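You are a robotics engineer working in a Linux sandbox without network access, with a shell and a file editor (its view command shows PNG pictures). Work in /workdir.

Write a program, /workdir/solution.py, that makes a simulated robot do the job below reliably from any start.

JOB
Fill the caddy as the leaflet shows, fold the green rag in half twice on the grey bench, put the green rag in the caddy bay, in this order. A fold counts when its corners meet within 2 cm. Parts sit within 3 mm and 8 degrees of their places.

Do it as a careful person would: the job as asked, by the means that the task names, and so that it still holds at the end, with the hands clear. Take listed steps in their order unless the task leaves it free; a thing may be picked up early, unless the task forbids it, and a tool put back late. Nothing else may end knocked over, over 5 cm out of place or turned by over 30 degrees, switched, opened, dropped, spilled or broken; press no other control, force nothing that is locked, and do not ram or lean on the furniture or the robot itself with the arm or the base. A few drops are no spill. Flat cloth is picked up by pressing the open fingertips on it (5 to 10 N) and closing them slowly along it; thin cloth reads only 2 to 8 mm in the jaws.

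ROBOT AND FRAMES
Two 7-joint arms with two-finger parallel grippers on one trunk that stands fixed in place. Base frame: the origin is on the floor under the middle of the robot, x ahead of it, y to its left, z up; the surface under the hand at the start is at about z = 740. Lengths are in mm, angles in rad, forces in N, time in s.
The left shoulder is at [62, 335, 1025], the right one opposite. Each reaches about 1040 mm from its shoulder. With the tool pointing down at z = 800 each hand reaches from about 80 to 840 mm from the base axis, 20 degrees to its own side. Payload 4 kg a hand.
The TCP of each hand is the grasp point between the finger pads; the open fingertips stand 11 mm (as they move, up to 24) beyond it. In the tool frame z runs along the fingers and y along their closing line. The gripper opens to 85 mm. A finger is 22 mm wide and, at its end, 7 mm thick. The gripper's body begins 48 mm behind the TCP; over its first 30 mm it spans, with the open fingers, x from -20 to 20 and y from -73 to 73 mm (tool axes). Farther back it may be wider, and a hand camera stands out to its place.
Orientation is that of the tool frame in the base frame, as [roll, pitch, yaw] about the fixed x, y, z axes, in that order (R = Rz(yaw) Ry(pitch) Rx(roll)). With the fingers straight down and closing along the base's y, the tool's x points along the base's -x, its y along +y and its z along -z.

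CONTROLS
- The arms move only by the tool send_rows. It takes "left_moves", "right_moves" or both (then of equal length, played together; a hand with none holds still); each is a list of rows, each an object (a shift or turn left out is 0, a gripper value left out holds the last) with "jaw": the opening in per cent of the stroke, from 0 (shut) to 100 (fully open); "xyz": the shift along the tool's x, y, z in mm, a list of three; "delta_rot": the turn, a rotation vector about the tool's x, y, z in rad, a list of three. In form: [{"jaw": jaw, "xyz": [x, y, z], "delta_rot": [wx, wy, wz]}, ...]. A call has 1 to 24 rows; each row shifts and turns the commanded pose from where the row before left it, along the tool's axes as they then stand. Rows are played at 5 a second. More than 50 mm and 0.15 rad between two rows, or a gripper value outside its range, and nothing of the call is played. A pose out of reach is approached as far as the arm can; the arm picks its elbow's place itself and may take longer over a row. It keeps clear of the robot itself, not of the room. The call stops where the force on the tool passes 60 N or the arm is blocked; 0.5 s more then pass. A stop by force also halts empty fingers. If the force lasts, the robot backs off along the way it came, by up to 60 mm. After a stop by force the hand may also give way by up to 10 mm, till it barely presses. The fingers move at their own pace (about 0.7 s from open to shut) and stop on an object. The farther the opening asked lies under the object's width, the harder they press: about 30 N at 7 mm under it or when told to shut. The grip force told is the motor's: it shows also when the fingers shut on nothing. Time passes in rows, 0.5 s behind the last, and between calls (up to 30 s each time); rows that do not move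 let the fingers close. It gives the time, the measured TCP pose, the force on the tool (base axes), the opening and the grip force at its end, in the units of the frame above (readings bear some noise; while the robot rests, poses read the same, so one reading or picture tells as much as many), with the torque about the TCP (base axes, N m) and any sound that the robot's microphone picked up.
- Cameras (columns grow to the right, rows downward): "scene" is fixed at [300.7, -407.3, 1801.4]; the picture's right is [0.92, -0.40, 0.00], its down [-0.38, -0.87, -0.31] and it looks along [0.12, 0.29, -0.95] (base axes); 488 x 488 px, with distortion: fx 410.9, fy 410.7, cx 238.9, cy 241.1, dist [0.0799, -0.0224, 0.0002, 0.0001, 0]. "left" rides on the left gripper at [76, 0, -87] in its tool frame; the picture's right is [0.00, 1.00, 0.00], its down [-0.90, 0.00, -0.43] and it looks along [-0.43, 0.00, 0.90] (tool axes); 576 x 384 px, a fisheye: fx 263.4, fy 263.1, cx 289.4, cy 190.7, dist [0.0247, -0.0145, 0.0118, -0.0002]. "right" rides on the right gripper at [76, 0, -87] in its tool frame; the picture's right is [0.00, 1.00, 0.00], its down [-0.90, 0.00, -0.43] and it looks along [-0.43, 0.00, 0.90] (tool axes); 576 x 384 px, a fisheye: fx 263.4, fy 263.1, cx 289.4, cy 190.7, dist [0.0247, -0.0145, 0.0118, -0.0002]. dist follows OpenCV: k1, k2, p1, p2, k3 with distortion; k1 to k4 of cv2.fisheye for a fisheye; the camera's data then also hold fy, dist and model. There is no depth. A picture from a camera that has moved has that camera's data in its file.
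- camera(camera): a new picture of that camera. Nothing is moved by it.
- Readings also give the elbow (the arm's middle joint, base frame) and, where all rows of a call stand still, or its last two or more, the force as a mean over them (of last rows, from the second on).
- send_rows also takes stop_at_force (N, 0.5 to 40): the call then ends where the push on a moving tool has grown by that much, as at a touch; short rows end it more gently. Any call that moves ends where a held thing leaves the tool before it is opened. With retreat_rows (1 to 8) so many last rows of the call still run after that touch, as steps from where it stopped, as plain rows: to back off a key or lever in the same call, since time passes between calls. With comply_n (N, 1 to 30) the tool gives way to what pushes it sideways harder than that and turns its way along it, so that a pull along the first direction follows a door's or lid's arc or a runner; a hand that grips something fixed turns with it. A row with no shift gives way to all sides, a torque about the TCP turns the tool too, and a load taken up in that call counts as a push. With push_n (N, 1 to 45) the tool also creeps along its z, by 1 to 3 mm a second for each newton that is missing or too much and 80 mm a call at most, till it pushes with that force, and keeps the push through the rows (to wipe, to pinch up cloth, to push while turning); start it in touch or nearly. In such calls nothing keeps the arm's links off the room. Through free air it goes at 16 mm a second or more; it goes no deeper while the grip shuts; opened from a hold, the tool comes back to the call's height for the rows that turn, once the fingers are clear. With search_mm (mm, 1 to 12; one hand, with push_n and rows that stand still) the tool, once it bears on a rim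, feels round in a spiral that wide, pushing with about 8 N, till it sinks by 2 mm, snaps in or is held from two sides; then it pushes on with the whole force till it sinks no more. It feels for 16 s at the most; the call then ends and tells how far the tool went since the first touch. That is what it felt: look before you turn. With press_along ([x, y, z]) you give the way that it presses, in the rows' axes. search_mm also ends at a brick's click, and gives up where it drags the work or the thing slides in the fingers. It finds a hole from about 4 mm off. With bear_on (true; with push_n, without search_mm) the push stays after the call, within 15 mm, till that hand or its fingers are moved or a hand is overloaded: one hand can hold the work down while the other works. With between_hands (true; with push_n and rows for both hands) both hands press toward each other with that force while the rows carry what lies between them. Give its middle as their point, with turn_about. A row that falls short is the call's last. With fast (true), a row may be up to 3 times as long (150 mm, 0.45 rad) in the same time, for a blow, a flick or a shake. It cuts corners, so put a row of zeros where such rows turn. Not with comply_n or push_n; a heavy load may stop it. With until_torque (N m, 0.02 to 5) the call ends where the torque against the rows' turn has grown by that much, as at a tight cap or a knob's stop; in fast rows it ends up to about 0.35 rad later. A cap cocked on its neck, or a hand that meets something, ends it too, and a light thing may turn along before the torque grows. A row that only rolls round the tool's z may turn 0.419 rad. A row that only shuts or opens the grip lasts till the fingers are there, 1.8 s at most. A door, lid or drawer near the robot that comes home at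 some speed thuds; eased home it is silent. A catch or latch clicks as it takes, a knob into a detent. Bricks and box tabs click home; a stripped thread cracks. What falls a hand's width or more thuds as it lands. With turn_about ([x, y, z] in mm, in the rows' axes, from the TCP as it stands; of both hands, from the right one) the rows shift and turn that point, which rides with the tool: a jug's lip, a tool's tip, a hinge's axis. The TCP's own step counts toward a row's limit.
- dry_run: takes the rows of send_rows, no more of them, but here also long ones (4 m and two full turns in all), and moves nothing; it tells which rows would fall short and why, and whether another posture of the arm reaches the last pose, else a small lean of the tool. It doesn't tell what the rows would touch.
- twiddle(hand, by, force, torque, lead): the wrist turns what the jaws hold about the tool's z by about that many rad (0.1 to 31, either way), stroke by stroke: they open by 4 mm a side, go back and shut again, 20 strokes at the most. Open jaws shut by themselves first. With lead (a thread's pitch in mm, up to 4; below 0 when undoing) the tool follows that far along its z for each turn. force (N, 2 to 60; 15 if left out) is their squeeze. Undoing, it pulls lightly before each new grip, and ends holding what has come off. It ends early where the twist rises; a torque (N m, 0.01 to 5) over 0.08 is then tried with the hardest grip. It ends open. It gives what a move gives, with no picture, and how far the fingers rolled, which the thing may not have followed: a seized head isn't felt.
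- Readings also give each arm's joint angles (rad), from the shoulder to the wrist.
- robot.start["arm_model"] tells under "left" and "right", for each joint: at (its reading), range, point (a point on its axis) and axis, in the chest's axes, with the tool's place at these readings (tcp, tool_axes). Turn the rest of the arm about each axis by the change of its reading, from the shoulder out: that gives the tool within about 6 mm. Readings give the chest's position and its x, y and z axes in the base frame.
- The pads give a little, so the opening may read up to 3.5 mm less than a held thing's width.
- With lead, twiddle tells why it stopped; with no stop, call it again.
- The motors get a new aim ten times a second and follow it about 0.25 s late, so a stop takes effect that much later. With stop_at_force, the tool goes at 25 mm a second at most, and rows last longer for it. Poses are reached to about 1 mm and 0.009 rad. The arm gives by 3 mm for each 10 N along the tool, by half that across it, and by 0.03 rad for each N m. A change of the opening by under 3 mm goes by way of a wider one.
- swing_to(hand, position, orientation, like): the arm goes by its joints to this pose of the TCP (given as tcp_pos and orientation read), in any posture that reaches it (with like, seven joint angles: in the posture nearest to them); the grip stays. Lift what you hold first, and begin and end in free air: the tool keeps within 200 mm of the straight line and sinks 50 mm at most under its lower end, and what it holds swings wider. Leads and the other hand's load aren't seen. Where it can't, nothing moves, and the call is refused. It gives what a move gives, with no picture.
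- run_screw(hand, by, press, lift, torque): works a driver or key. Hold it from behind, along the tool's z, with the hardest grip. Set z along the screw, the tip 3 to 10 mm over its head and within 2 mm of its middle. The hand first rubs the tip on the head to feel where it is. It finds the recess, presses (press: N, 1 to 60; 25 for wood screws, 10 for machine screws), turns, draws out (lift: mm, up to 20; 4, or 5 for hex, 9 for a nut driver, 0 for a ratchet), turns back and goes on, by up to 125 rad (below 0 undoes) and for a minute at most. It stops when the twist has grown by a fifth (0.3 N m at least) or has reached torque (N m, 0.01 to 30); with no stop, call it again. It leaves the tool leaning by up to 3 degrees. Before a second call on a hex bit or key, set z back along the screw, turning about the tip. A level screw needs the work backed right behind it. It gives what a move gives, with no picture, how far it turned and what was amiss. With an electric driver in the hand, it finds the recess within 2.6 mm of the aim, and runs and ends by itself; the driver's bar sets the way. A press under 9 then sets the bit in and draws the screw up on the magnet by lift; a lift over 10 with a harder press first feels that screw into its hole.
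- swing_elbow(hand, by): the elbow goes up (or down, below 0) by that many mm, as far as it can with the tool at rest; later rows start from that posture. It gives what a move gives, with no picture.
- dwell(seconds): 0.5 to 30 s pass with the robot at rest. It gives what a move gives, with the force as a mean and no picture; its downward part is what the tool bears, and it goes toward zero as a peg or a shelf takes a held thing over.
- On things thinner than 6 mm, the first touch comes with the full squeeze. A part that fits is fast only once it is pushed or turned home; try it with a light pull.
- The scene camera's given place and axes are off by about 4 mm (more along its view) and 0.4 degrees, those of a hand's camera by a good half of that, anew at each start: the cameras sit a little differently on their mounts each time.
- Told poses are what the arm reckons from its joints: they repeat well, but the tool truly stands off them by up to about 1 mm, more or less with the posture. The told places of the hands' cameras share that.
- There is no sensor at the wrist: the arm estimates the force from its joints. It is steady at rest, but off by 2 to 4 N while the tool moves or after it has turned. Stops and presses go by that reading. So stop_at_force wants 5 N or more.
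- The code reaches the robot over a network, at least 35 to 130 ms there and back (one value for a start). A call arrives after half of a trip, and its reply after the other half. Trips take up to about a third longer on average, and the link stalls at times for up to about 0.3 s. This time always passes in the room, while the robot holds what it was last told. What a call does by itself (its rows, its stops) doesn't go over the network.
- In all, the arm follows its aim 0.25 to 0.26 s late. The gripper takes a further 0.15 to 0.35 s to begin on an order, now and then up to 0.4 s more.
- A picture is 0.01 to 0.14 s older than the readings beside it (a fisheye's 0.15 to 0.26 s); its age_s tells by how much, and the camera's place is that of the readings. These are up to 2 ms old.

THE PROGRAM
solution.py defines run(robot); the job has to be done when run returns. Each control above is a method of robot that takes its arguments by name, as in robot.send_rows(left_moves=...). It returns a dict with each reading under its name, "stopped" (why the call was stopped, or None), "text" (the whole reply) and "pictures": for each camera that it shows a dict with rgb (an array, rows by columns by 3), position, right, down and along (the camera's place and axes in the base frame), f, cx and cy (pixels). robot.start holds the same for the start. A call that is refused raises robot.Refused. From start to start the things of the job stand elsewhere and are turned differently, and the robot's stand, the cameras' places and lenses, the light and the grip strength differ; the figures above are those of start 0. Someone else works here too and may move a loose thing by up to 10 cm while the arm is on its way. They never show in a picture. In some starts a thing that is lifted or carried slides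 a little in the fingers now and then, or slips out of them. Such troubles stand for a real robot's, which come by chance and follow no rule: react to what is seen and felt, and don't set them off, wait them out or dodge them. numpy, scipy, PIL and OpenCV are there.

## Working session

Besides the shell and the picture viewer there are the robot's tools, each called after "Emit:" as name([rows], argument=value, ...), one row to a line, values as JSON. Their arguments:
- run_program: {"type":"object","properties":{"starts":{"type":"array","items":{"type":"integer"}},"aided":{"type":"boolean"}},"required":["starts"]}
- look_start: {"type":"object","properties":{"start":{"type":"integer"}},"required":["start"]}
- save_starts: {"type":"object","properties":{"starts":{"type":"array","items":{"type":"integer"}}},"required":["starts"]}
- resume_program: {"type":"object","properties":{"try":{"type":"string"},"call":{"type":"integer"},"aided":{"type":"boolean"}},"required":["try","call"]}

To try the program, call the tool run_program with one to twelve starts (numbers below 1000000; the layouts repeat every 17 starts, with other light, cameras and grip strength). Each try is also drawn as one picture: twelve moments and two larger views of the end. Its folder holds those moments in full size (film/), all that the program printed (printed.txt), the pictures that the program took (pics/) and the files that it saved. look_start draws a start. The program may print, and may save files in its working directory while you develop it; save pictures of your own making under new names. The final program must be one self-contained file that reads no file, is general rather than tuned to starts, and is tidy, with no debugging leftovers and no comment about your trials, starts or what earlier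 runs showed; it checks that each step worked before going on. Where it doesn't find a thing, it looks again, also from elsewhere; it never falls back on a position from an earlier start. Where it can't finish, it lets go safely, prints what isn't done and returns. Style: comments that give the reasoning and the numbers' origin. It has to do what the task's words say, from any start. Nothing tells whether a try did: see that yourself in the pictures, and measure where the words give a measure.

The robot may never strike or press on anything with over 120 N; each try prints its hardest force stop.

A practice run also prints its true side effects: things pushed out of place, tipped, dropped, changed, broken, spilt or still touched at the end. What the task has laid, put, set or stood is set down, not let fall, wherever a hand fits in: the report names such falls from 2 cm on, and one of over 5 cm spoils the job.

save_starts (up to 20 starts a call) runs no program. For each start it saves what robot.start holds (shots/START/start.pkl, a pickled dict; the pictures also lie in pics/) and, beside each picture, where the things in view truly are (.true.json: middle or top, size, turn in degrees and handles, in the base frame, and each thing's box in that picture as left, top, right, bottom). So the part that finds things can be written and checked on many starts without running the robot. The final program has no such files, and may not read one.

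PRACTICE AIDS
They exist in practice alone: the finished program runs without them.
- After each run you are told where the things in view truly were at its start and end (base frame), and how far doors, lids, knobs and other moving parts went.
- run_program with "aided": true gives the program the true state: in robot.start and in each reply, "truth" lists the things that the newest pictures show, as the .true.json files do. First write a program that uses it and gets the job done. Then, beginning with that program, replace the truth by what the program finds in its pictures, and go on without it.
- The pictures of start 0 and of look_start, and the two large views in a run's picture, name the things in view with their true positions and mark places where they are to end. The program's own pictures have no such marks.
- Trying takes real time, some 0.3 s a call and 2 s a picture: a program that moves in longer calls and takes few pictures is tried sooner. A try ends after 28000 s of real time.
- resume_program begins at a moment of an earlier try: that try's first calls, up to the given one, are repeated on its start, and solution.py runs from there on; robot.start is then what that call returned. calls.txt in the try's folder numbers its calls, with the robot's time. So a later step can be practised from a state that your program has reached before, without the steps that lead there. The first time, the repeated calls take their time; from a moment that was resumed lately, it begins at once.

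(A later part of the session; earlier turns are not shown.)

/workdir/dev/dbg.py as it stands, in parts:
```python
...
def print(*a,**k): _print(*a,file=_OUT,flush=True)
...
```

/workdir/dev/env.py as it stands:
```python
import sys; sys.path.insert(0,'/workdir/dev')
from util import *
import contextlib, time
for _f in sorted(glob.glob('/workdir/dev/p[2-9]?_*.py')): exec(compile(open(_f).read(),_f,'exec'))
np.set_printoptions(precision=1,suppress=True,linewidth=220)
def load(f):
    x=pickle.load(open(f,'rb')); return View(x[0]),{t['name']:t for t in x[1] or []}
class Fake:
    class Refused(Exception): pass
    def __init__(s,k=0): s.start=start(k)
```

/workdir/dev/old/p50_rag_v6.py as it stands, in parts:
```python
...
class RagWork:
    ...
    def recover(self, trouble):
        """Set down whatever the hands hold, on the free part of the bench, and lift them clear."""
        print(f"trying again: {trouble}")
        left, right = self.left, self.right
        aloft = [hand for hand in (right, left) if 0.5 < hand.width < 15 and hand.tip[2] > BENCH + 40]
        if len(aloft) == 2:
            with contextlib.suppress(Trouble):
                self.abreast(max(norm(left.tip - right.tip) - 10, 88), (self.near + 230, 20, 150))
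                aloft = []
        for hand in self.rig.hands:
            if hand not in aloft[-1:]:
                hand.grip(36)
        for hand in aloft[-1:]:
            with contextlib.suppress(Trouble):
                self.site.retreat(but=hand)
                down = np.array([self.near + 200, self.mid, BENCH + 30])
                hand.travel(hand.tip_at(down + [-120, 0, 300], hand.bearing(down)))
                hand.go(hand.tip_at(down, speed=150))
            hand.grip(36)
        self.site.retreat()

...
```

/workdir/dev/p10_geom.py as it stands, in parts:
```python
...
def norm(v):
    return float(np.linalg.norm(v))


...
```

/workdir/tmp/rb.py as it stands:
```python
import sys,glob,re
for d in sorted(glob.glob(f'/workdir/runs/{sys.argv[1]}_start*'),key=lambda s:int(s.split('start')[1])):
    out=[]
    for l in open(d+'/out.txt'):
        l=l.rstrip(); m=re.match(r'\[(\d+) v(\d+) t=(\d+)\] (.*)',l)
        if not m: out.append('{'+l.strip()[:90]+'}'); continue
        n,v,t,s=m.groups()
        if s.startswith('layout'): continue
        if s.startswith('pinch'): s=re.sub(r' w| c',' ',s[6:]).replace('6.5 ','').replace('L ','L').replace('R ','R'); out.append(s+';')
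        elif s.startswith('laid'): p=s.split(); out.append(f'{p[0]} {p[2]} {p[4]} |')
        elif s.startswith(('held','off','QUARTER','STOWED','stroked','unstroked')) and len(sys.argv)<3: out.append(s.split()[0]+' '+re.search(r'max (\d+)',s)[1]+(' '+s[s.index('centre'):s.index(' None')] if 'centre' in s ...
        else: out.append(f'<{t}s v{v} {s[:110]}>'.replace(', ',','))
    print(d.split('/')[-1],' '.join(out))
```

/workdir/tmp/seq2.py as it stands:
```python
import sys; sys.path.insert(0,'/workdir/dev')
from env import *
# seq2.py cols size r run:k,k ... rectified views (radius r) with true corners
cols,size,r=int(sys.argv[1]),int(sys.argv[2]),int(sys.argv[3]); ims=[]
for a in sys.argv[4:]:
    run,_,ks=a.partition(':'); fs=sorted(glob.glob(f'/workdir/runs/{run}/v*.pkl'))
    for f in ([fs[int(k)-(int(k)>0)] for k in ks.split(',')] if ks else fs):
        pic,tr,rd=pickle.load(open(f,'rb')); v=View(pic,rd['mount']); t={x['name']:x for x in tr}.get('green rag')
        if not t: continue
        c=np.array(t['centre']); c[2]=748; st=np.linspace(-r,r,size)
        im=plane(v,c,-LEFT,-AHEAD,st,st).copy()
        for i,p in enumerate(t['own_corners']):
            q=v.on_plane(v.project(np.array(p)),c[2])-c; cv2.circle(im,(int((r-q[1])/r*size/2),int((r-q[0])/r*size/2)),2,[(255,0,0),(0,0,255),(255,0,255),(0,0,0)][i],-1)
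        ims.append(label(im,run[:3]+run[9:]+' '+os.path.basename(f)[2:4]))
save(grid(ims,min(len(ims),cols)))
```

```bash
cd /workdir; for r in 051 052 053; do python3 tmp/rb.py $r | sed -E 's/<[0-9]+s v[0-9]+ (FOLD1|HALF|OVER|BAY|END)[^>]*>/<\1>/g; s/\{![0-9]+ STOP[^}]*\}/{stop}/g; s/trying again: //g; s/<[0-9]+s (v[0-9]+) OPEN>/#\1/g' | cut -c1-520; done; ls dev/old; sed -n '/def open_up/,/def near_runs/p' dev/old/p50_rag_v6.py
```

```text
051_start0 #v1 L2.9 2@36; R2.9 0@51; laid 348 0.42 | L2.1 1@13; laid 201 0.66 | L2.5 2@25 R2.5 3@27; laid 253 0.75 | L2.5 1@29 R2.5 0@26; laid 241 0.82 | <FOLD1> L2.5 1@57 R2.5 0@64; laid 236 0.49 | <253s v7 TROUBLE the first fold came out 297 by 150 mm> {rag: the first fold came out 297 by 150 mm} #v8 L2.1 0@29; R0.0 1@45; 8.0 R2.5 1@45; laid 367 0.44 | L2.5 0@28; laid 224 0.72 | <372s v10 TIME>
051_start1 #v1 L4.4 3@20; L10.0 0@34; R2.8 2@38; laid 307 0.47 | L2.4 3@17; laid 227 0.49 | #v5 L2.8 0@44; R3.6 2@39; laid 348 0.35 | L6.0 3@25; 5.0 L2.8 1@30; laid 199 0.66 | L2.8 0@27 R2.4 3@28; laid 244 0.76 | <311s v8 TIME>
051_start3 #v1 L4.4 3@19; L1.6 0@23; R2.4 2@32; laid 406 0.38 | L3.2 1@11; laid 211 0.31 | #v5 L2.4 0@41; R2.4 2@39; laid 318 0.37 | L4.0 1@26; 5.0 L2.8 3@35; laid 228 0.29 | #v8 L3.2 2@47; R2.4 0@50; laid 346 0.34 | L4.8 3@21; 5.0 L6.8 3@36; laid 229 0.3 | <404s v10 TIME>
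051_start5 #v1 L4.4 3@28; L4.1 1@23; R2.0 2@32; laid 310 0.43 | L2.4 2@28; laid 225 0.74 | L2.4 1@27 R2.4 0@29; laid 243 0.81 | L2.4 2@24 R2.4 3@27; laid 259 0.8 | L2.4 1@24 R2.4 0@28; laid 259 0.7 | #v8 L4.1 2@12; L3.1 0@16; R2.7 2@43; laid 301 0.36 | L3.1 1@29; laid 199 0.29 | <405s v11 TIME>
051_start6 #v1 L3.1 3@22; R2.4 1@43; laid 244 0.43 | L2.4 1@18; laid 198 0.74 | L2.4 2@23 R2.4 3@26; laid 264 0.73 | L2.4 1@23 R2.4 0@23; laid 259 0.77 | L2.4 2@24 R2.4 3@27; laid 256 0.73 | #v7 L2.4 0@42; R2.9 2@42; laid 335 0.42 | L3.6 1@15; 5.0 L3.6 1@28; laid 207 0.35 | <369s v9 TIME>
051_start7 #v1 L3.2 3@67; R2.7 1@47; laid 206 0.38 | {rag: the way is blocked by the other arm} #v4 L3.2 3@27; R11.6 0@51; laid 204 0.44 | L1.9 1@18; laid 219 0.56 | L2.4 2@28 R2.4 3@14; laid 252 0.73 | L2.7 1@32 R2.4 0@28; laid 239 0.8 | <FOLD1> L2.4 1@58 R2.4 0@64; laid 237 0.46 | <HALF> held 33 off 14 QUARTER 14 <370s v12 TROUBLE the hand does not fit into the bay> {rag: the hand does not fit into the bay} <378s v12 TIME>
051_start8 #v1 L3.1 3@37; R0.0 1@48; 8.0 R2.1 1@30; laid 261 0.38 | {rag: the way is blocked by the other arm} #v4 {stop} {rag: stopped in row 2 (left hand): the held thing left the tool; the commanded pose is now} #v5 L0.7 1@82; 8.0 L2.8 1@68; R3.1 2@42; laid 229 0.23 | {rag: the way is blocked by the other arm} #v8 L8.4 1@57; L3.1 3@39; R6.3 1@46; laid 223 0.16 | {rag: the way is blocked by the other arm} <330s v11 TIME>
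051_start10 #v1 L2.9 3@20; R4.0 1@82; laid 220 0.24 | {rag: the way is blocked by the other arm} #v4 L2.5 1@28; R2.9 2@41; laid 370 0.38 | L2.5 3@23; laid 220 0.75 | L2.5 0@27 R2.5 3@20; laid 252 0.79 | <FOLD1> L2.5 0@63 R2.5 3@57; laid 241 0.48 | <HALF> held 10 off 12 QUARTER 12 held 11 off 11 STOWED 11 centre [6.2 2.9 4. ] <END>
051_start11 #v1 L0.8 3@29; 8.0 L4.1 3@24; L2.4 1@40; R2.0 3@47; laid 310 0.42 | L2.4 2@25; laid 217 0.63 | L2.4 1@22 R2.0 0@28; laid 244 0.67 | L2.4 2@21 R2.4 3@37; laid 255 0.77 | L2.4 1@21 R2.4 0@31; laid 257 0.79 | <FOLD1> L2.4 1@57 R2.0 0@65; laid 228 0.46 | <HALF> held 19 off 18 QUARTER 18 <384s v11 TROUBLE the hand does not fit into the bay> {rag: the hand does not fit into the bay} <391s v11 TIME>
051_start12 #v1 L2.5 3@24; R3.5 1@41; laid 286 0.37 | {rag: the way is blocked by the other arm} #v4 L2.5 3@42; R2.0 1@46; laid 356 0.44 | L2.5 0@28; laid 238 0.77 | L2.5 3@32 R2.5 2@23; laid 252 0.81 | L2.5 0@30 R2.5 1@23; laid 260 0.81 | <FOLD1> L2.5 0@59 R2.5 1@61; laid 241 0.44 | <HALF> held 13 off 16 QUARTER 16 <374s v12 TROUBLE the hand does not fit into the bay> {rag: the hand does not fit into the bay} <382s v12 TIME>
051_start13 #v1 L2.8 3@23; {rag: the right hand cannot reach [498. 317. 765.]} #v3 L2.1 1@39; R2.3 3@40; laid 341 0.58 | L2.1 0@25; laid 249 0.6 | L2.3 1@26 R6.4 2@24; #v6 L2.3 0@5; {rag: the way is blocked by the other arm} L2.3 1@27 R6.4 2@23; #v7 L2.3 0@1; {rag: the way is blocked by the other arm} L2.3 1@26 R6.0 2@23; #v8 L2.1 1@40; {rag: the way is blocked by the other arm} <302s v8 TIME>
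051_start14 #v1 L2.8 3@29; R2.0 1@43; laid 300 0.54 | L2.0 0@23; laid 233 0.54 | #v4 L2.0 3@39; R2.0 1@36; laid 375 0.41 | L2.4 0@24; laid 226 0.79 | L2.4 3@23 R2.4 2@24; laid 265 0.81 | <FOLD1> L2.4 3@59 R2.4 2@58; laid 248 0.48 | <HALF> held 50 off 17 QUARTER 17 held 57 {!155 ["left hand out of reach, : row 3 (row 3: the arm would meet the robot's body; short } <346s v11 TROUBLE a move fell short> {rag: a move fell short} <349s v11 TIME>
052_start0 #v1 L2.9 2@34; R5.5 0@45; laid< 305 0.37 | 6 L0.0 3@39; L2.9 3@28; laid> 160 0.35 | #v4 L4.4 2@37; {rag: the left hand cannot reach [455. 328. 984.]} #v5 L3.6 0@31; R3.6 1@46; laid< 286 0.25 | 6 L2.1 1@38; {stop} {rag: the rag slipped} #v8 L3.6 2@100; L2.9 0@40; R3.2 2@41; laid< 355 0.25 | 6 L0.0 3@43; L3.2 3@21; laid> 183 0.34 | <412s v11 TIME>
052_start1 #v1 L3.2 3@21; R2.8 0@55; {rag: the way is blocked by the other arm} #v3 L6.4 2@4; L3.2 0@27; R4.0 2@30; laid< 324 0.34 | 6 L2.4 1@35; laid> 176 0.71 | L2.4 0@32 R2.4 1@30; laid< 248 0.83 | <FOLD1> L2.4 0@93 R2.4 2@123; laid> 243 0.49 | <HALF> held 37 off 39 QUARTER 39 <BAY> STOWED 206 centre [-43.2  -5.   15. ] <END>
052_start3 #v1 L3.6 3@22; L5.2 0@18; R6.0 3@15; laid< 254 0.33 | 6 L0.0 1@45; L3.6 1@31; laid> 244 0.31 | #v5 L1.6 0@16; R2.8 2@36; laid< 331 0.43 | 6 L1.6 1@33; laid> 209 0.53 | #v8 L2.8 2@36; R3.2 0@45; laid< 325 0.41 | 6 L0.8 1@34; {rag: the rag slipped} <380s v10 TIME>
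052_start5 #v1 L4.4 3@28; L2.0 1@36; R2.0 3@33; laid< 325 0.41 | 6 L3.7 0@21; laid> 201 0.39 | #v5 L2.4 1@34; R1.7 2@16; laid< 189 0.68 | 6 L0.0 3@39; L2.4 3@37; laid> 244 0.87 | <FOLD1> L2.4 3@103 R2.4 2@124; laid> 244 0.47 | <HALF> held 19 off 19 QUARTER 19 <BAY> STOWED 13 centre [-8.9  4.4  4. ] <END>
052_start6 #v1 L3.1 3@17; R1.6 1@45; laid< 249 0.39 | 6 L1.9 0@35; laid> 198 0.63 | #v4 L1.9 3@40; R1.9 1@44; laid< 360 0.53 | 6 L0.0 2@41; L2.4 2@34; laid> 196 0.77 | L2.4 3@24 R2.4 0@28; laid< 244 0.77 | {rag: the way is blocked by the other arm} {rag: the way is blocked by the other arm} {rag: the way is blocked by the other arm} {rag: the way is blocked by the other arm} {rag: the way is blocked by the other arm} {rag: the way is blocked by the other arm} {rag: the way is blocked by the other arm} {rag: the way
052_start7 #v1 L2.7 3@69; R1.1 1@51; 8 R0.0 1@60; 9.5 R3.2 0@52; laid< 250 0.27 | 6 L3.2 2@23; laid> 202 0.52 | #v4 L1.9 3@17; {stop} {rag: stopped in row 2 (right hand): the held thing left the tool; the commanded pose is no} #v6 L1.9 2@39; R2.7 3@56; laid< 287 0.43 | {stop} {rag: stopped in row 2 (left hand): the held thing left the tool; the commanded pose is now} #v9 L2.4 1@34; R2.4 3@22; laid< 301 0.39 | 6 L2.4 2@36; laid> 145 0.53 | <377s v11 TIME>
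052_start8 #v1 L3.1 3@35; R2.4 1@46; laid< 224 0.41 | 6 L0.0 1@51; L2.4 1@37; laid> 136 0.63 | L2.4 2@21 R2.1 3@39; laid< 211 0.66 | {rag: the way is blocked by the other arm} {rag: the way is blocked by the other arm} {rag: the way is blocked by the other arm} {rag: the way is blocked by the other arm} {rag: the way is blocked by the other arm} {rag: the way is blocked by the other arm} {rag: the way is blocked by the other arm} {rag: the way is blocked by the other arm} {rag: the way is blocked by the other arm} 
052_start10 #v1 L2.9 3@21; R2.5 0@52; laid< 189 0.43 | 6 L0.0 1@42; L2.5 1@33; laid> 144 0.59 | L2.5 2@22 R2.1 3@30; laid< 210 0.85 | <FOLD1> <160s v5 TROUBLE the way is blocked by the other arm> {rag: the way is blocked by the other arm} <FOLD1> <165s v6 TROUBLE the way is blocked by the other arm> {rag: the way is blocked by the other arm}
052_start11 #v1 {stop} {rag: stopped in row 2 (left hand): the held thing left the tool; the commanded pose is now} #v2 L4.8 1@18; {rag: no end of the rag can be taken} #v4 {rag: no end of the rag can be taken} #v5 {rag: no end of the rag can be taken} #v6 {rag: no end of the rag can be taken} #v7 {rag: no end of the rag can be taken} #v8 {rag: no end of the rag can be taken} #v9 {rag: no end of the rag can be taken} #v10 {rag: no end of the rag can be taken} #v11 {rag: no end of the rag can be taken} #v12 {rag: no
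052_start12 #v1 L2.5 3@27; R2.0 1@49; laid< 298 0.38 | 6 L2.5 0@38; laid> 187 0.72 | L2.5 3@31 R2.0 2@21; laid< 205 0.81 | L2.5 0@30 R2.5 1@26; laid> 253 0.86 | L2.5 3@29 R2.8 2@23; laid< 253 0.82 | #v7 L2.5 1@30; R0.8 3@40; 8 R0.0 3@44; 9.5 R2.0 3@42; laid< 372 0.42 | {stop} {rag: stopped in row 2 (left hand): the held thing left the tool; the commanded pose is now} <349s v9 TIME>
052_start13 #v1 L2.8 3@31; {rag: the right hand cannot reach [499. 327. 765.]} #v3 L1.6 1@39; R2.1 3@44; laid< 349 0.42 | 6 L0.0 0@53; L2.3 0@45; laid> 183 0.83 | L2.3 1@28 R2.3 2@22; laid< 257 0.83 | L2.3 0@27 R2.3 3@25; laid> 263 0.87 | L2.3 1@28 R2.3 2@24; laid< 259 0.87 | #v9 L2.8 0@36; R2.3 2@45; laid< 371 0.37 | 6 L1.6 3@38; laid> 200 0.8 | <384s v11 TIME>
052_start14 #v1 L2.8 3@23; R0.0 1@52; 8 R2.4 1@43; laid< 224 0.43 | 6 L2.4 0@35; laid> 201 0.64 | #v4 L2.0 3@42; {rag: the way is blocked by the other arm} #v6 L6.0 1@32; L3.2 3@57; {!104 ['right hand out of reach, : row 7 (row 7: the arm would meet the other arm; short by} {rag: a move fell short} #v9 L2.4 0@38; R4.8 2@37; laid< 321 0.4 | 6 L1.6 1@4; laid> 174 0.43 | <335s v11 TIME>
053_start0 #v1 L2.9 1@46; L2.5 3@39; R3.6 0@97; laid 181 0.3 | R2.5 1@35; laid 352 0.45 | L2.5 3@57 R2.5 0@21; laid 213 0.78 | L2.5 3@62 R0.0 2@67; 8 R3.2 2@50; <FOLD1> laid 225 0.44 | <HALF> held 18 off 15 QUARTER 15 <BAY> STOWED 160 centre [-51.6  16.8  17. ] {the rag is not all in the bay} #v11 {the hand finds no place to take the rag} #v12 {the hand finds no place to take the rag} #v13 {the hand finds no place to take the rag} #v14 {the hand finds no place to take the rag} #v15 {the hand finds no place to take 
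053_start1 #v1 L6.4 1@34; L3.6 3@52; R2.4 1@33; laid 208 0.26 | R5.2 3@58; laid 96 0.33 | #v5 L2.4 1@19; R2.4 0@75; laid 248 0.5 | R2.4 2@45; laid 191 0.51 | #v8 L2.4 3@36; R1.2 2@84; 8 R2.4 2@82; laid 306 0.52 | R2.4 0@41; laid 220 0.76 | L2.4 2@22 R2.4 1@25; laid 260 0.82 | L2.4 2@48 R2.4 1@63; <FOLD1> laid 230 0.46 | <HALF> held 178 off 182 {the folded rag measures 153 by 145 mm} <501s v15 TIME>
053_start3 #v1 L3.6 2@43; L2.4 2@38; R1.6 1@31; laid 258 0.64 | R2.4 0@36; laid 360 0.42 | #v5 L3.2 0@46; L3.6 2@18; R3.2 3@81; laid 265 0.35 | R2.4 1@34; laid 225 0.62 | #v9 L3.2 2@36; L5.2 0@26; R2.4 1@61; laid 229 0.47 | R2.4 3@29; laid 199 0.29 | #v13 L2.4 2@41; L2.4 0@46; R2.4 2@88; laid 297 0.62 | R2.4 1@33; laid 237 0.67 | <559s v16 TIME>
053_start5 #v1 L2.0 2@25; L2.4 0@43; R2.4 2@76; laid 277 0.65 | R2.4 3@33; laid 217 0.76 | L2.4 1@28 R2.4 2@25; laid 254 0.8 | L2.4 1@55 R2.0 2@59; <FOLD1> laid 235 0.47 | <HALF> held 144 off 144 {the folded rag measures 168 by 151 mm} #v10 L2.0 3@17; R0.0 3@68; 8 R0.0 3@57; 9.5 R2.4 3@46; laid 320 0.48 | R2.7 0@23; laid 200 0.41 | #v13 L13.6 1@47; L4.4 3@26; R2.4 1@92; laid 279 0.46 | R2.4 0@27; laid 146 0.63 | <524s v16 TIME>
053_start6 #v1 L4.0 1@47; L0.0 3@44; 8 L2.4 3@40; R1.9 0@20; laid 224 0.71 | L2.4 2@25 R1.9 1@51; laid 203 0.73 | L2.4 3@24 R2.4 0@26; laid 259 0.79 | L2.4 2@22 R2.9 1@26; laid 262 0.79 | L2.4 3@23 R2.4 0@26; laid 262 0.8 | L1.9 3@30 R2.4 0@47; <FOLD1> laid 221 0.48 | {the first fold came out 289 by 162 mm} L1.9 3@101 R0@80; laid 179 0.5 | #v12 L4.0 0@64; L4.0 2@42; R3.6 0@69; laid 164 0.28 | R2.4 0@92; laid 150 0.28 | <530s v15 TIME>
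053_start7 #v1 L11.9 2@51; L1.9 3@39; R2.4 2@69; laid 192 0.4 | R2.4 2@26; laid 254 0.68 | L2.4 0@29 R2.4 1@24; laid 262 0.81 | L2.4 0@63 R2.4 1@56; <FOLD1> laid 243 0.48 | {the first fold came out 271 by 144 mm} #v8 L1.6 1@36; {stop} {stopped in row 23 (left hand): the held thing left the tool; the commanded p} #v9 L4.1 2@16; L1.1 3@19; 8 L2.4 3@27; R1.9 2@21; laid 268 0.53 | R2.7 2@32; laid 190 0.53 | L2.4 0@38 R2.4 1@25; laid 225 0.63 | <487s v13 TIME>
053_start8 #v1 L4.5 2@7; L2.1 0@21; R2.1 2@67; {the way is blocked by the other arm} #v4 L6.6 1@21; L2.1 3@40; R1.8 2@30; laid 290 0.61 | R2.4 0@38; laid 199 0.45 | #v8 L0.0 1@44; 8 L2.4 1@40; R2.4 3@72; laid 310 0.43 | R2.4 2@34; laid 205 0.41 | #v11 L2.4 3@40; R2.4 0@76; laid 331 0.46 | R2.1 0@52; laid 191 0.44 | <481s v13 TIME>
053_start10 #v1 L4.0 2@35; L4.8 0@38; R2.9 2@42; laid 200 0.43 | R2.5 2@72; laid 184 0.34 | #v5 L2.9 2@31; L3.6 0@31; R3.2 1@65; laid 263 0.57 | R2.5 3@26; laid 191 0.42 | #v9 L2.1 2@36; R5.1 0@19; laid 232 0.28 | R2.1 0@56; laid 327 0.47 | L3.6 2@63 R2.5 3@27; laid 199 0.65 | L2.5 1@22 R2.5 0@32; laid 231 0.78 | <502s v13 TIME>
053_start11 #v1 L4.1 1@21; L3.2 0@28; R3.2 2@12; laid 139 0.31 | {!50 ['right hand out of reach, : row 11 (row 11: the arm would meet the other arm; short b} R2.0 1@36; laid 230 0.4 | #v5 L2.8 1@18; L2.4 3@34; R2.0 0@80; laid 289 0.54 | R2.4 2@43; laid 207 0.63 | L2.4 0@26 R2.4 1@25; laid 252 0.78 | L2.4 3@24 R2.4 2@25; laid 257 0.79 | L2.4 0@26 R2.4 1@40; laid 239 0.79 | L2.4 0@60 R2.4 1@44; <FOLD1> laid 236 0.45 | <HALF> held 21 off 20 QUARTER 20 <BAY> STOWED 31 centre [-9.3  2.2  5. ] QUARTER 31 <END>
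053_start12 #v1 L3.5 2@20; L3.5 0@24; R1.5 2@54; laid 245 0.4 | R2.0 0@46; laid 132 0.27 | #v5 L3.2 0@11; L2.5 2@34; R2.5 1@36; laid 190 0.66 | R2.0 0@104; laid 287 0.34 | #v9 L2.5 3@40; R2.0 1@20; laid 176 0.55 | R2.0 0@44; laid 212 0.57 | L2.5 2@34 R2.5 1@15; laid 237 0.71 | L2.5 3@26 R2.5 0@24; laid 245 0.8 | <490s v13 TIME>
053_start13 #v1 L6.0 2@32; L3.2 0@36; R3.7 2@45; laid 220 0.46 | R7.1 2@31; laid 279 0.36 | #v5 L3.7 2@27; L3.2 0@41; R3.9 1@55; laid 217 0.25 | R3.7 3@89; laid 103 0.36 | #v9 L2.8 0@37; L2.3 2@35; R7.6 1@51; laid 173 0.35 | R2.3 3@33; laid 211 0.75 | L2.3 1@22 R2.3 0@29; laid 251 0.8 | L2.3 1@58 R2.3 0@59; <FOLD1> laid 239 0.47 | <HALF> held 24 off 23 QUARTER 23 <BAY> STOWED 14 centre [-1.8 -5.9  5. ] QUARTER 14 <END>
053_start14 #v1 L4.0 2@29; L2.4 3@45; R1.6 2@88; laid 263 0.51 | L2.4 2@27 R2.4 1@30; laid 240 0.63 | #v6 L1.6 1@47; R2.4 3@60; laid 294 0.59 | #v9 L3.2 2@37; L2.4 0@47; R4.8 1@54; laid 219 0.33 | R3.2 1@70; laid 324 0.42 | L3.2 0@57 R2.4 3@3; laid 232 0.45 | #v14 L2.8 0@36; L2.4 2@39; R2.4 0@48; laid 332 0.38 | R2.0 3@24; laid 185 0.58 | <564s v17 TIME>
base0.py
dbg.py
e1.py
e10.py
e10b.py
e11.py
e12.py
e13.py
e2.py
e3.py
e4.py
e5.py
e6.py
e7.py
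e8.py
e9.py
ex.py
p20_motion.py
p50_rag_Z.py
p50_rag_v2.py
p50_rag_v3.py
p50_rag_v4.py
p50_rag_v5.py
p50_rag_v6.py
p50_v1.py
p50_v2.py
r1.py
r2.py
    def open_up(self, sheet):
        """Get two neighbouring corners into the hands and lay the rag down from them.

        Whatever hangs lowest is a corner, and it trails last when the rag is laid
        down. So hanging it from anywhere yields a corner for the left hand. Hung
        taut between that and a place beside the opposite corner, the rag makes two
        flaps of unequal length; the longer one's tip is a neighbouring corner.
        """
        left, right = self.left, self.right
        first, way = self.draw_out(self.ends(sheet))
        if self.rounds == 1 or left.width > self.SINGLE or not sheet.corners():
            self.let_go(left)
            sheet = self.look_down(left, *(first + 170 * way)[:2], 480)
            tip, inward = sheet.end(-way)
            ends = [[(left, tip + 32 * inward, turn(UP * angle) @ -inward)] for angle in (0, 0.6, -0.6, np.pi)]
            first, way = self.draw_out(itertools.chain(ends, self.ends(sheet)))
        if self.take(self.beside_tip(self.look_down(right, *(first + 130 * way)[:2], 380, 0.6), way)):
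            self.lay_out()
            self.let_go(right)
            tip, inward = self.look_down(right, self.near + 110, right.tip[1] + 50, 340, 0.6).end(-AHEAD)
            edge = unit((left.tip - tip) * [1, 1, 0])
            place = tip + 22 * edge + 30 * np.cross(edge, UP) * np.sign(np.cross(edge, UP) @ inward)
            ridges = [(turn(UP * angle) @ edge, lean) for angle, lean in ((0, 0), (0.4, 0), (0.8, 0.3), (1.3, 0.3))]
            if self.take([(right, place, ridge, toward(ridge, lean))] for ridge, lean in ridges):
                self.lay_out()
        self.let_go(*[hand for hand in self.rig.hands if hand.width < 20])

    def edge_holds(self, sheet):
        """Choices of pinches at both ends of a straight edge that faces the robot."""
        for first, last in sorted(sheet.runs(), key=lambda run: run[0] - run[1]):
            e = unit(sheet.along(last) - sheet.along(first))
            a, b = sheet.inset(first, 1, e), sheet.inset(last, -1, e)
            if e[1] < -0.6 and last - first > 85 and a is not None and b is not None:
                yield from self.across(a, b)

    def middle_holds(self, sheet):
        """Choices of pinches at both ends of a middle line, if the cloth is flat."""
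        for ends in filter(None, (sheet.midline(*run) for run in sheet.runs())):
            a, b = sorted(ends, key=lambda p: p @ heading(1.0))
            # The half that lands first is dragged, and so falls short; it is given that much more.
            e, shift = unit(b - a), SHIFT * np.cross(unit(b - a), UP)
            yield from self.across(a + 20 * e + shift, b - 20 * e + shift)

    def spread(self, tries=0):
        """Work the rag flat, till the hands hold its middle line.

        Once it is open, so many `tries` are spent on hanging it from the edge
        that has trailed: each lets the folds along the other edge drop out.
        """
        while True:
            sheet = self.see(self.near + 155, self.mid, 510)
            if self.take(self.middle_holds(sheet)):
                return
            tries -= 1
            if tries >= 0 and self.take(self.edge_holds(sheet)):
                self.lay_out()
                self.let_go(self.left, self.right)
            else:
                self.rounds += 1
                self.open_up(sheet)
                tries = 4

    # -- folding

    def fold_once(self):
        """Lift the flat cloth by its middle line: the halves hang side by side.

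        It is laid down towards the robot, so that the far half, which may still
        have had a flap, comes to lie on top and in view.
        """
        self.lay_out(RAG / 2 - self.PLEAT, max(self.site.front + 60, 275), -1, self.high + 5)
        self.let_go(self.left, self.right, sweep=2 * UP - 40 * AHEAD, width=26)

    def half(self):
        """The once-folded rag: sheet, middle, and the way along the crease."""
        sheet = self.see(self.site.front + 140, self.high - 100, 300, room=600)
        middle, axis, long, short, filled = sheet.rectangle()
        if not (RAG - 20 < long < RAG + 10 and RAG / 2 - 16 < short < RAG / 2 + 11 and filled > 0.87):
            raise Trouble(f"the first fold came out {long:.0f} by {short:.0f} mm")
        return sheet, middle, axis * np.sign(axis[1])

    def take_overhang(self, edge, out):
        """Grip the cloth that juts over the bench at `edge`, one finger from below.

        On the bench a fingertip rides over the lowest layer; here it gets under all.
        """
        left, side, width = self.left, angle_of(np.cross(out, UP)), 80.0
        jut = edge[1] - self.high

        def goal(y, z, width, speed):  # for the tip of the lower pad
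            pad = at_height(edge, BENCH + z) + (y - jut) * out
            pose = left.least_lean(lambda R: pad - R @ [0, -width / 2, finger_length(width)], side,
                                   along=side, tilt=toward(-out, 0.9))
            return Goal(*pose, jaw=width, speed=speed)

        under = -0.8 * jut - 16  # the slanted pad then passes beneath the cloth's edge
        left.go(goal(jut + 22, 170, width, 200), goal(jut + 22, 30, width, 200),
                goal(jut + 22, under, width, 100))
        left.go(goal(11, under, width, 50), goal(6, 2, width, 50),
                *[goal(5, 2, w, 50) for w in np.linspace(width, 0, 11)[1:]], touching=["bench"])
        left.grip(0)
        if left.width < self.HELD:
            raise Trouble("the fingers missed the rag's end")

    def rolled(self, point, way, roll, side, speed=90):
        """The goal for the left fingertips at a point, with the wrist tipped along a way."""
        return self.left.tip_at(point, side, speed, along=side, tilt=toward(-way, roll))

    def fold_again(self):
        """Carry the half's left end over onto the right one.

        It is first drawn out so far that the new crease comes to jut over the
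        bench's side: only there can all four layers be gripped as they lie.
        """
        left = self.left
        sheet, middle, e = self.half()
        n = np.cross(UP, e)  # from the free edges to the crease
        free, taken = (sheet.near_corner(middle + way * RAG / 2 * e - RAG / 4 * n, way * e, n) for way in (-1, 1))
        # The pale hem lies outside the green that was measured, at one end or the other.
        hem = LINE * sheet.hemmed(free + 115 * n, free + 5 * n)
        self.take_overhang(taken + 62 * n, e)
        side, across, length = left.side, (left.tip - taken) @ n, (left.tip - free) @ e + hem
        origin = at_height(left.tip + e * (self.high - left.tip[1]) / e[1], BENCH)

        def at(y, z, roll, speed=90):
            return self.rolled(origin + y * e + z * UP, e, roll, side, speed)

        left.go(at(15, 35, 0.7), at(100, 95, 0.3), at(60, 108, 0.1), at(self.JUT + 10, 110, 0.0),
                touching=["bench"])
        guess = origin + (self.JUT - RAG / 2) * e - across * n
        free = Sheet(left.look()).near_corner(guess, -e, n)
        origin = at_height(free, BENCH) + across * n + (RAG - length - hem) * e
        left.go(at(88, 98, -0.3), at(38, 62, -0.8), at(6, 36, -0.9), at(-LAST, 19, -0.9), touching=["bench"])
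        self.slip_off(left)

    def quarter(self, sheet):
        """Middle and axis of the twice-folded rag.

        Corners that miss each other by 2 cm widen its outline by half of that.
        """
        middle, axis, long, short, filled = sheet.rectangle()
        breadths = [sheet.breadth(middle + x * np.cross(UP, u), u)
                    for u in (axis, np.cross(UP, axis)) for x in (-CELL, CELL)]
        self.breadths = breadths
        if not (short > RAG / 2 - 20 and long < RAG / 2 + 14 and filled > 0.86):
            raise Trouble(f"the folded rag measures {long:.0f} by {short:.0f} mm")
        return middle, axis

    # -- stowing

    def bay_goals(self, hang):
        """The way down behind the bay's wall, over it and across the bay, the rag trailing."""
        caddy = self.site.caddy
        ways = sorted((heading(caddy.yaw + k * np.pi / 2) for k in (1, -1)), key=lambda u: -u @ heading(0.4))
        stops = [(-125, hang + 45), (-125, hang + 12), (-85, hang + 5), (-40, hang - 22), (15, 48),
                 (hang - RAG / 4 - 14, 15)]
        for way in ways:
            with contextlib.suppress(Blocked):
                side = angle_of(way) - np.pi / 2
                goals = [self.rolled(caddy.bay + x * way + z * UP, way, 0.0, side) for x, z in stops]
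                if min(self.rig.gap({self.left: self.left.balls(goal.p, goal.R, 32, laden=False)}, ["bay"])[0]
                       for goal in goals) > 3:
                    return way, goals
        raise Trouble("the hand does not fit into the bay")

    def stow(self):
        """Take the folded rag by its last crease and lay it in the bay."""
        left = self.left
        sheet = self.see(self.site.front + 130, self.high - 50, 280, room=600, z=BENCH + 5)
        middle, axis = self.quarter(sheet)
        out = max((axis, -axis, np.cross(UP, axis), np.cross(axis, UP)), key=lambda u: u[1])
        self.take_overhang(sheet.border(middle + RAG / 4 * out, out, 40), out)
        hang = (left.tip - sheet.border(middle - RAG / 4 * out, -out, 40)) @ out
        left.go(self.rolled(left.tip + 55 * UP, out, 0.6, left.side),
                left.tip_at(left.tip + 170 * UP - 50 * out), left.tip_at(left.tip + 300 * UP - 120 * out),
                touching=["bench"])
        way, goals = self.bay_goals(hang)
        left.load = np.array([(x, 0, Hand.SHUT + hang - 22, 22) for x in range(-60, 61, 30)], float)
        try:
            left.travel(goals[0])
        finally:
            left.load = np.empty((0, 4))
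        self.rig.wait(1.0)
        left.go(*goals[1:], touching=["bay"])
        self.let_go(left, sweep=36 * way + 24 * UP)

    def check_stowed(self):
        caddy = self.site.caddy
        sheet = Sheet(self.left.view(caddy.bay, 270, (0.0, -0.7, 0.7)), caddy.bay[2] + 5)
        if not caddy.covers(sheet.outline, 4).all():
            raise Trouble("the rag is not all in the bay")
        self.quarter(sheet)
```

```bash
cd /workdir; cat > tmp/taut.py <<'E'
import json,glob,sys,numpy as np
np.set_printoptions(precision=1,suppress=True)
for d in sorted(glob.glob('/workdir/runs/05[134]_start*')):
    L=[json.loads(l) for l in open(d+'/log.jsonl')]; out=[]
    for i,r in enumerate(L):
        if r['args'].get('stop_at_force'):
            sp=np.linalg.norm(np.subtract(r['left_tcp_pos'],r['right_tcp_pos'])); p=L[i-1]; s0=np.linalg.norm(np.subtract(p['left_tcp_pos'],p['right_tcp_pos']))
            t=[t for t in r.get('truth') or [] if t['name']=='green rag']
            z=np.sort(np.array(t[0]['own_corners'])[:,2]-r['left_tcp_pos'][2]+24).astype(int).tolist() if t else None
            out.append(f"{s0:.0f}>{sp:.0f} fR{r['right_force'][1]-p['right_force'][1]:.0f} {z}".replace(', ',','))
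    if '054' in d: print(d[14:],' | '.join(out))
E
python3 tmp/taut.py; python3 tmp/seq2.py 6 250 260 054_start0:2,3,4 054_start5:5,9,10,11,12,13,15 054_start6:2,3,4 054_start14:13,14,16,17 054_start11:3
```

```text
054_start0 296>378 fR2 [-149,-52,11,18] | 180>203 fR3 [-238,-226,-19,7] | 287>376 fR3 [-164,-157,-29,1] | 217>276 fR4 [-208,-138,-77,-1] | 141>154 fR1 [-237,-230,-20,-10] | 294>381 fR4 [-169,-153,13,18] | 138>158 fR3 [-226,-97,-75,3] | 288>340 fR5 [-164,-103,-2,3] | 211>253 fR2 [-229,-152,-26,-18]
054_start1 280>387 fR3 [-152,-143,0,11] | 214>252 fR4 [-182,-125,-104,-2] | 322>375 fR4 [-125,-115,7,19] | 142>161 fR2 [-213,-67,-64,12] | 279>372 fR5 [-112,-99,28,34] | 234>330 fR3 [-146,-139,8,10] | 122>148 fR3 [-223,-65,-52,0]
054_start10 318>393 fR4 [-170,-129,-20,14] | 189>226 fR2 [-256,-230,-2,14] | 232>248 fR3 [-128,-124,-106,-105] | 296>375 fR2 [-163,-159,0,14] | 199>240 fR4 [-256,-236,-12,12] | 230>279 fR1 [-134,-125,-120,-96]
054_start11 181>272 fR2 [-138,-76,0,9] | 230>313 fR4 [-185,-105,-49,-1] | 186>235 fR5 [-211,-92,-12,-8] | 171>235 fR3 [-166,-124,-63,-35] | 195>262 fR3 [-108,-83,-60,-17] | 220>300 fR3 [-182,-127,-76,7] | 167>188 fR2 [-279,-221,-8,0]
054_start12 175>291 fR2 [-116,-27,7,33] | 135>226 fR5 [-235,-124,-58,28] | 245>260 fR4 [-224,-212,-28,-6] | 248>268 fR3 [-238,-233,-17,-15] | 237>252 fR2 [-243,-241,-18,-14] | 234>256 fR2 [-148,-125,-110,-110] | 312>390 fR5 [-160,-132,-4,14] | 183>224 fR3 [-239,-182,-15,-7] | 202>243 fR0 [-236,-220,-17,-8] | 179>197 fR4 [-237,-234,-16,0] | 238>270 fR4 [-157,-124,-123,-94]
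054_start13 261>307 fR2 [-210,-116,-72,19] | 217>239 fR2 [-256,-228,-18,18] | 249>270 fR1 [-237,-236,-19,-11] | 244>266 fR3 [-239,-234,-17,-16] | 237>256 fR1 [-134,-125,-116,-106] | 217>252 fR4 [-105,-85,-1,26] | 112>138 fR3 [-74,-71,-20,12] | 210>255 fR-1 [-65,-20,0,28] | 285>344 fR3 [-161,-124,10,20]
054_start14 281>329 fR3 [-166,-145,-46,24] | 189>224 fR2 [-253,-183,-34,23] | 283>367 fR4 [-161,-152,-36,24] | 214>244 fR2 [-241,-221,-31,-18] | 255>274 fR1 [-240,-238,-19,-16] | 240>256 fR1 [-149,-146,-113,-110] | 192>228 fR2 [-157,-108,-50,12] | 131>156 fR4 [-220,-64,-62,1] | 172>200 fR-2 [-121,-113,-24,8]
054_start3 242>316 fR2 [-155,-140,-35,28] | 195>231 fR2 [-205,-197,-39,22] | 230>244 fR2 [-233,-227,-26,-14] | 233>257 fR3 [-244,-220,-19,-11] | 248>263 fR3 [-238,-237,-18,-15] | 238>258 fR2 [-146,-144,-112,-105] | 296>363 fR3 [-148,-131,6,27] | 204>221 fR1 [-218,-210,-2,6] | 243>262 fR1 [-238,-235,-19,0] | 233>252 fR1 [-148,-139,-107,-98]
054_start5 200>224 fR0 [-159,-71,-29,-2] | 319>374 fR1 [-148,-146,9,26]
054_start6 227>260 fR1 [-118,-82,-1,19] | 264>340 fR-0 [-179,-178,16,20] | 192>215 fR2 [-248,-237,-13,17] | 248>263 fR1 [-238,-218,-19,-8] | 248>261 fR4 [-241,-239,-21,-13] | 228>250 fR3 [-152,-131,-107,-93] | 210>260 fR2 [-107,-31,14,16] | 190>209 fR1 [-208,-5,16,17] | 169>196 fR1 [-151,-138,-75,-7]
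054_start7 249>353 fR5 [-163,-114,-19,-15] | 208>263 fR4 [-192,-139,-123,-17] | 282>369 fR2 [-158,-139,-16,-12] | 230>276 fR2 [-214,-120,-31,-17] | 242>385 fR3 [-169,-122,-7,5] | 163>220 fR2 [-244,-223,-26,6] | 238>260 fR1 [-239,-236,-17,-13] | 236>275 fR4 [-157,-156,-121,-120]
054_start8 241>328 fR1 [-172,-47,2,19] | 196>233 fR3 [-239,-202,-18,6] | 250>265 fR2 [-242,-240,-14,-11] | 231>247 fR3 [-141,-137,-137,-133] | 128>189 fR0 [-146,-123,-118,-87] | 135>195 fR3 [-164,-57,-48,-16] | 153>172 fR4 [-246,-183,-41,0] | 243>270 fR2 [-236,-220,-17,-14]
```

View /workdir/tmp/a.png

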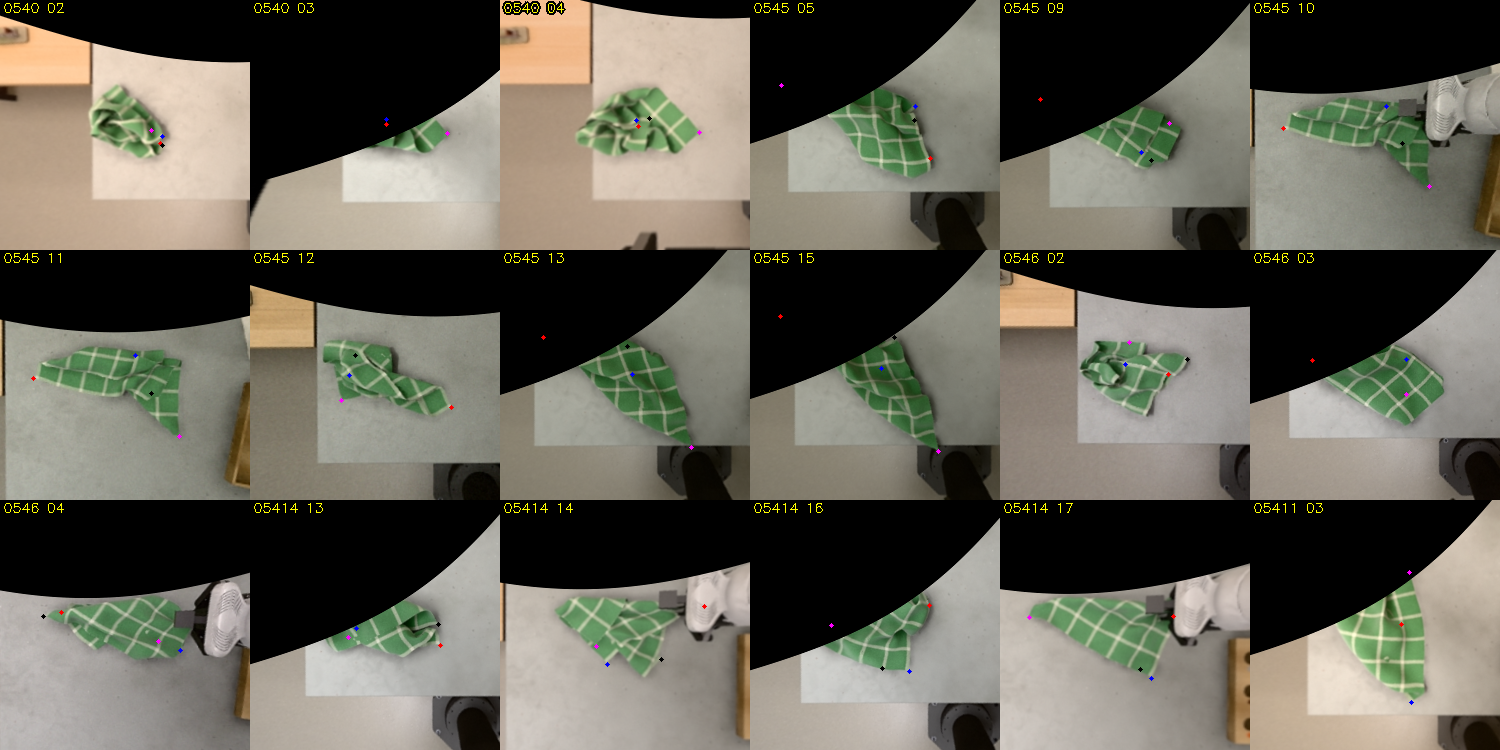

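```bash
cd /workdir; cat > tmp/draw.py <<'E'
import json,glob,sys,numpy as np
np.set_printoptions(precision=0,suppress=True)
rows=[]
for d in sorted(glob.glob('/workdir/runs/05[134]_start*')):
    L=[json.loads(l) for l in open(d+'/log.jsonl')]
    def C(r):
        t=[t for t in r.get('truth') or [] if t['name']=='green rag']; return np.array(t[0]['own_corners']) if t else None
    for i,r in enumerate(L[:-1]):
        if r['control']=='dwell' and r['args']['seconds']==0.8:
            j=i+1
            while j+1<len(L) and L[j]['left_tcp_pos'][2]>830: j+=1
            a,b=C(r),C(L[j])
            if a is None or b is None: continue
            p,q=np.array(r['left_tcp_pos']),np.array(L[j]['left_tcp_pos']); way=(q-p)*[1,1,0]; way/=np.linalg.norm(way)
            k=a[:,2].argmin(); hang=p[2]-24-a[k,2]
            rows.append((hang,a[k,2]-740,(a[k]-p)@way,np.cross(way,a[k]-p)[2],np.linalg.norm((b[k]-q)[:2]),r['left_gripper_width'],d[14:]))
rows.sort()
print(len(rows))
for r in rows: print(f"h{r[0]:.0f} z{r[1]:.0f} fw{r[2]:.0f} lat{r[3]:.0f} ->{r[4]:.0f} w{r[5]}",end=' | ')
E
python3 tmp/draw.py
```

```text
161
h75 z321 fw8 lat-48 ->55 w3.2 | h131 z265 fw52 lat-23 ->30 w2.8 | h137 z259 fw69 lat-8 ->127 w2.8 | h146 z251 fw20 lat-49 ->181 w6.8 | h152 z244 fw-68 lat17 ->169 w5.2 | h155 z242 fw28 lat-10 ->103 w3.1 | h159 z236 fw-24 lat10 ->153 w13.2 | h170 z225 fw45 lat15 ->87 w2.9 | h173 z223 fw-7 lat-10 ->124 w3.6 | h187 z230 fw-57 lat-24 ->190 w3.1 | h187 z208 fw71 lat-0 ->93 w3.2 | h187 z208 fw61 lat42 ->84 w4.8 | h188 z207 fw-99 lat-32 ->248 w6.9 | h197 z198 fw64 lat25 ->123 w1.5 | h198 z219 fw-103 lat3 ->239 w3.2 | h199 z196 fw87 lat-15 ->112 w6.9 | h199 z196 fw36 lat-40 ->125 w4.1 | h203 z193 fw71 lat16 ->117 w4.0 | h209 z187 fw59 lat25 ->135 w4.0 | h210 z186 fw67 lat-30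 ->130 w4.0 | h212 z182 fw-72 lat34 ->238 w2.8 | h215 z181 fw-27 lat-73 ->231 w4.8 | h216 z180 fw24 lat-3 ->162 w2.9 | h218 z177 fw27 lat21 ->170 w3.6 | h218 z178 fw-84 lat22 ->224 w2.1 | h220 z175 fw-20 lat35 ->258 w4.8 | h220 z175 fw84 lat30 ->102 w3.8 | h221 z173 fw56 lat-19 ->151 w5.1 | h221 z174 fw23 lat54 ->185 w3.6 | h228 z166 fw80 lat16 ->143 w2.4 | h228 z188 fw-29 lat51 ->210 w2.4 | h229 z166 fw7 lat2 ->144 w3.2 | h232 z163 fw75 lat-17 ->155 w3.5 | h232 z163 fw86 lat2 ->132 w6.0 | h233 z163 fw7 lat-41 ->185 w3.1 | h234 z160 fw26 lat87 ->251 w2.5 | h237 z159 fw-2 lat8 ->180 w3.1 | h238 z158 fw-4 lat-16 ->180 w1.9 | h238 z158 fw73 lat-42 ->141 w2.0 | h242 z154 fw51 lat22 ->170 w4.0 | h243 z173 fw-54 lat-44 ->260 w8.4 | h244 z151 fw-73 lat24 ->258 w4.8 | h244 z172 fw-38 lat-61 ->221 w4.4 | h244 z172 fw2 lat-75 ->243 w2.9 | h248 z169 fw-2 lat-77 ->277 w2.8 | h249 z146 fw25 lat20 ->168 w4.1 | h250 z144 fw-18 lat33 ->237 w3.6 | h251 z144 fw-13 lat27 ->228 w2.8 | h252 z143 fw13 lat48 ->263 w2.8 | h256 z140 fw33 lat-30 ->196 w4.0 | h256 z139 fw-77 lat33 ->277 w3.2 | h256 z138 fw17 lat27 ->189 w3.7 | h260 z135 fw10 lat20 ->179 w3.6 | h261 z135 fw10 lat43 ->237 w6.6 | h261 z135 fw-66 lat1 ->291 w3.6 | h263 z152 fw-88 lat57 ->299 w2.5 | h263 z132 fw80 lat-15 ->145 w2.5 | h271 z125 fw-71 lat33 ->282 w2.4 | h272 z144 fw14 lat-24 ->215 w3.1 | h273 z143 fw20 lat-40 ->193 w2.7 | h274 z123 fw-0 lat42 ->264 w3.2 | h276 z119 fw-54 lat-27 ->285 w3.2 | h276 z118 fw-46 lat-38 ->260 w3.6 | h277 z118 fw18 lat-31 ->193 w11.9 | h277 z119 fw-22 lat-52 ->275 w1.5 | h277 z140 fw-70 lat69 ->321 w2.4 | h278 z137 fw-95 lat-2 ->288 w4.1 | h278 z118 fw65 lat-84 ->216 w1.5 | h278 z117 fw-70 lat-32 ->302 w5.2 | h278 z117 fw-67 lat31 ->313 w4.1 | h281 z114 fw-33 lat34 ->324 w2.8 | h282 z114 fw-4 lat21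 ->266 w13.6 | h283 z132 fw-50 lat-47 ->304 w2.8 | h284 z112 fw-75 lat67 ->345 w2.7 | h284 z112 fw-47 lat-27 ->301 w2.4 | h287 z130 fw-9 lat-39 ->260 w3.1 | h290 z107 fw23 lat-34 ->210 w2.4 | h292 z123 fw-49 lat29 ->303 w2.4 | h292 z124 fw-81 lat12 ->311 w3.7 | h293 z102 fw-30 lat44 ->312 w2.4 | h294 z102 fw-93 lat-16 ->313 w2.4 | h295 z101 fw-45 lat0 ->298 w2.4 | h297 z99 fw64 lat8 ->226 w3.5 | h297 z101 fw15 lat-0 ->259 w4.0 | h297 z98 fw-102 lat-16 ->318 w3.2 | h298 z99 fw-35 lat-3 ->242 w2.0 | h298 z97 fw33 lat50 ->250 w2.4 | h302 z94 fw-51 lat-7 ->255 w3.5 | h302 z93 fw-24 lat-54 ->264 w3.2 | h304 z91 fw-48 lat48 ->334 w2.4 | h305 z91 fw-51 lat-18 ->313 w2.1 | h305 z92 fw-26 lat-7 ->323 w3.2 | h306 z91 fw-4 lat17 ->264 w2.4 | h306 z109 fw-28 lat7 ->302 w3.2 | h307 z88 fw-46 lat21 ->310 w2.4 | h310 z106 fw-10 lat51 ->281 w4.4 | h312 z86 fw-25 lat-7 ->333 w2.1 | h312 z83 fw-43 lat21 ->319 w3.6 | h313 z103 fw-23 lat-46 ->293 w2.7 | h314 z81 fw-15 lat8 ->293 w3.7 | h315 z80 fw0 lat4 ->305 w2.4 | h316 z79 fw-80 lat-28 ->340 w2.8 | h316 z100 fw-12 lat46 ->350 w3.2 | h317 z100 fw23 lat-29 ->282 w4.4 | h318 z79 fw-57 lat-57 ->327 w3.6 | h318 z76 fw-55 lat-2 ->312 w3.2 | h319 z75 fw-45 lat24 ->334 w2.4 | h324 z72 fw-56 lat55 ->340 w2.0 | h324 z71 fw-30 lat-35 ->339 w1.6 | h324 z72 fw-8 lat-8 ->285 w3.2 | h324 z72 fw-8 lat47 ->293 w2.4 | h325 z69 fw-92 lat13 ->326 w5.1 | h326 z70 fw-31 lat54 ->336 w3.6 | h326 z69 fw-83 lat-6 ->370 w4.4 | h326 z67 fw-41 lat68 ->296 w3.5 | h326 z71 fw-89 lat-4 ->334 w2.4 | h326 z70 fw-47 lat-82 ->338 w2.1 | h326 z69 fw11 lat-43 ->276 w2.5 | h326 z88 fw-17 lat51 ->319 w2.1 | h327 z69 fw-28 lat13 ->335 w2.8 | h329 z66 fw17 lat22 ->284 w2.4 | h329 z87 fw-38 lat-43 ->294 w4.1 | h330 z65 fw-31 lat65 ->330 w2.4 | h331 z85 fw-30 lat18 ->328 w2.5 | h331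 z65 fw-5 lat-72 ->321 w2.4 | h332 z63 fw-30 lat-5 ->343 w3.6 | h333 z63 fw-36 lat24 ->339 w2.8 | h335 z82 fw-28 lat-84 ->344 w2.8 | h336 z61 fw-43 lat10 ->343 w2.4 | h337 z58 fw-28 lat-3 ->278 w2.4 | h338 z57 fw-3 lat-7 ->304 w2.4 | h338 z78 fw-68 lat-16 ->353 w2.1 | h342 z54 fw-27 lat4 ->349 w2.8 | h342 z53 fw100 lat-55 ->228 w2.4 | h343 z74 fw-77 lat-3 ->362 w2.1 | h346 z51 fw-9 lat48 ->305 w1.6 | h346 z50 fw18 lat-5 ->282 w2.3 | h347 z49 fw32 lat31 ->225 w2.1 | h347 z48 fw-58 lat-4 ->372 w2.4 | h347 z48 fw-74 lat16 ->325 w2.1 | h347 z48 fw-69 lat-12 ->375 w2.8 | h348 z69 fw12 lat18 ->348 w2.9 | h348 z48 fw-32 lat18 ->350 w2.9 | h349 z49 fw-22 lat-20 ->315 w2.4 | h349 z45 fw-19 lat48 ->360 w2.4 | h350 z65 fw12 lat20 ->303 w2.4 | h351 z43 fw0 lat-6 ->284 w2.4 | h352 z44 fw-4 lat4 ->340 w3.2 | h352 z43 fw39 lat31 ->282 w2.4 | h354 z40 fw-10 lat-49 ->307 w2.0 | h358 z39 fw-7 lat-37 ->344 w2.3 | h358 z56 fw-55 lat55 ->387 w1.6 | h362 z34 fw33 lat39 ->275 w2.1 | h370 z26 fw-39 lat7 ->365 w1.5 | h370 z27 fw-52 lat10 ->347 w2.1 | h370 z25 fw-14 lat-57 ->315 w2.1 | h371 z25 fw-27 lat-42 ->309 w1.9 | h371 z27 fw-3 lat43 ->320 w1.5 | h374 z23 fw-27 lat-57 ->342 w2.1 | h377 z38 fw18 lat-13 ->356 w2.0 | h387 z9 fw-66 lat12 ->346 w1.2 | 
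```

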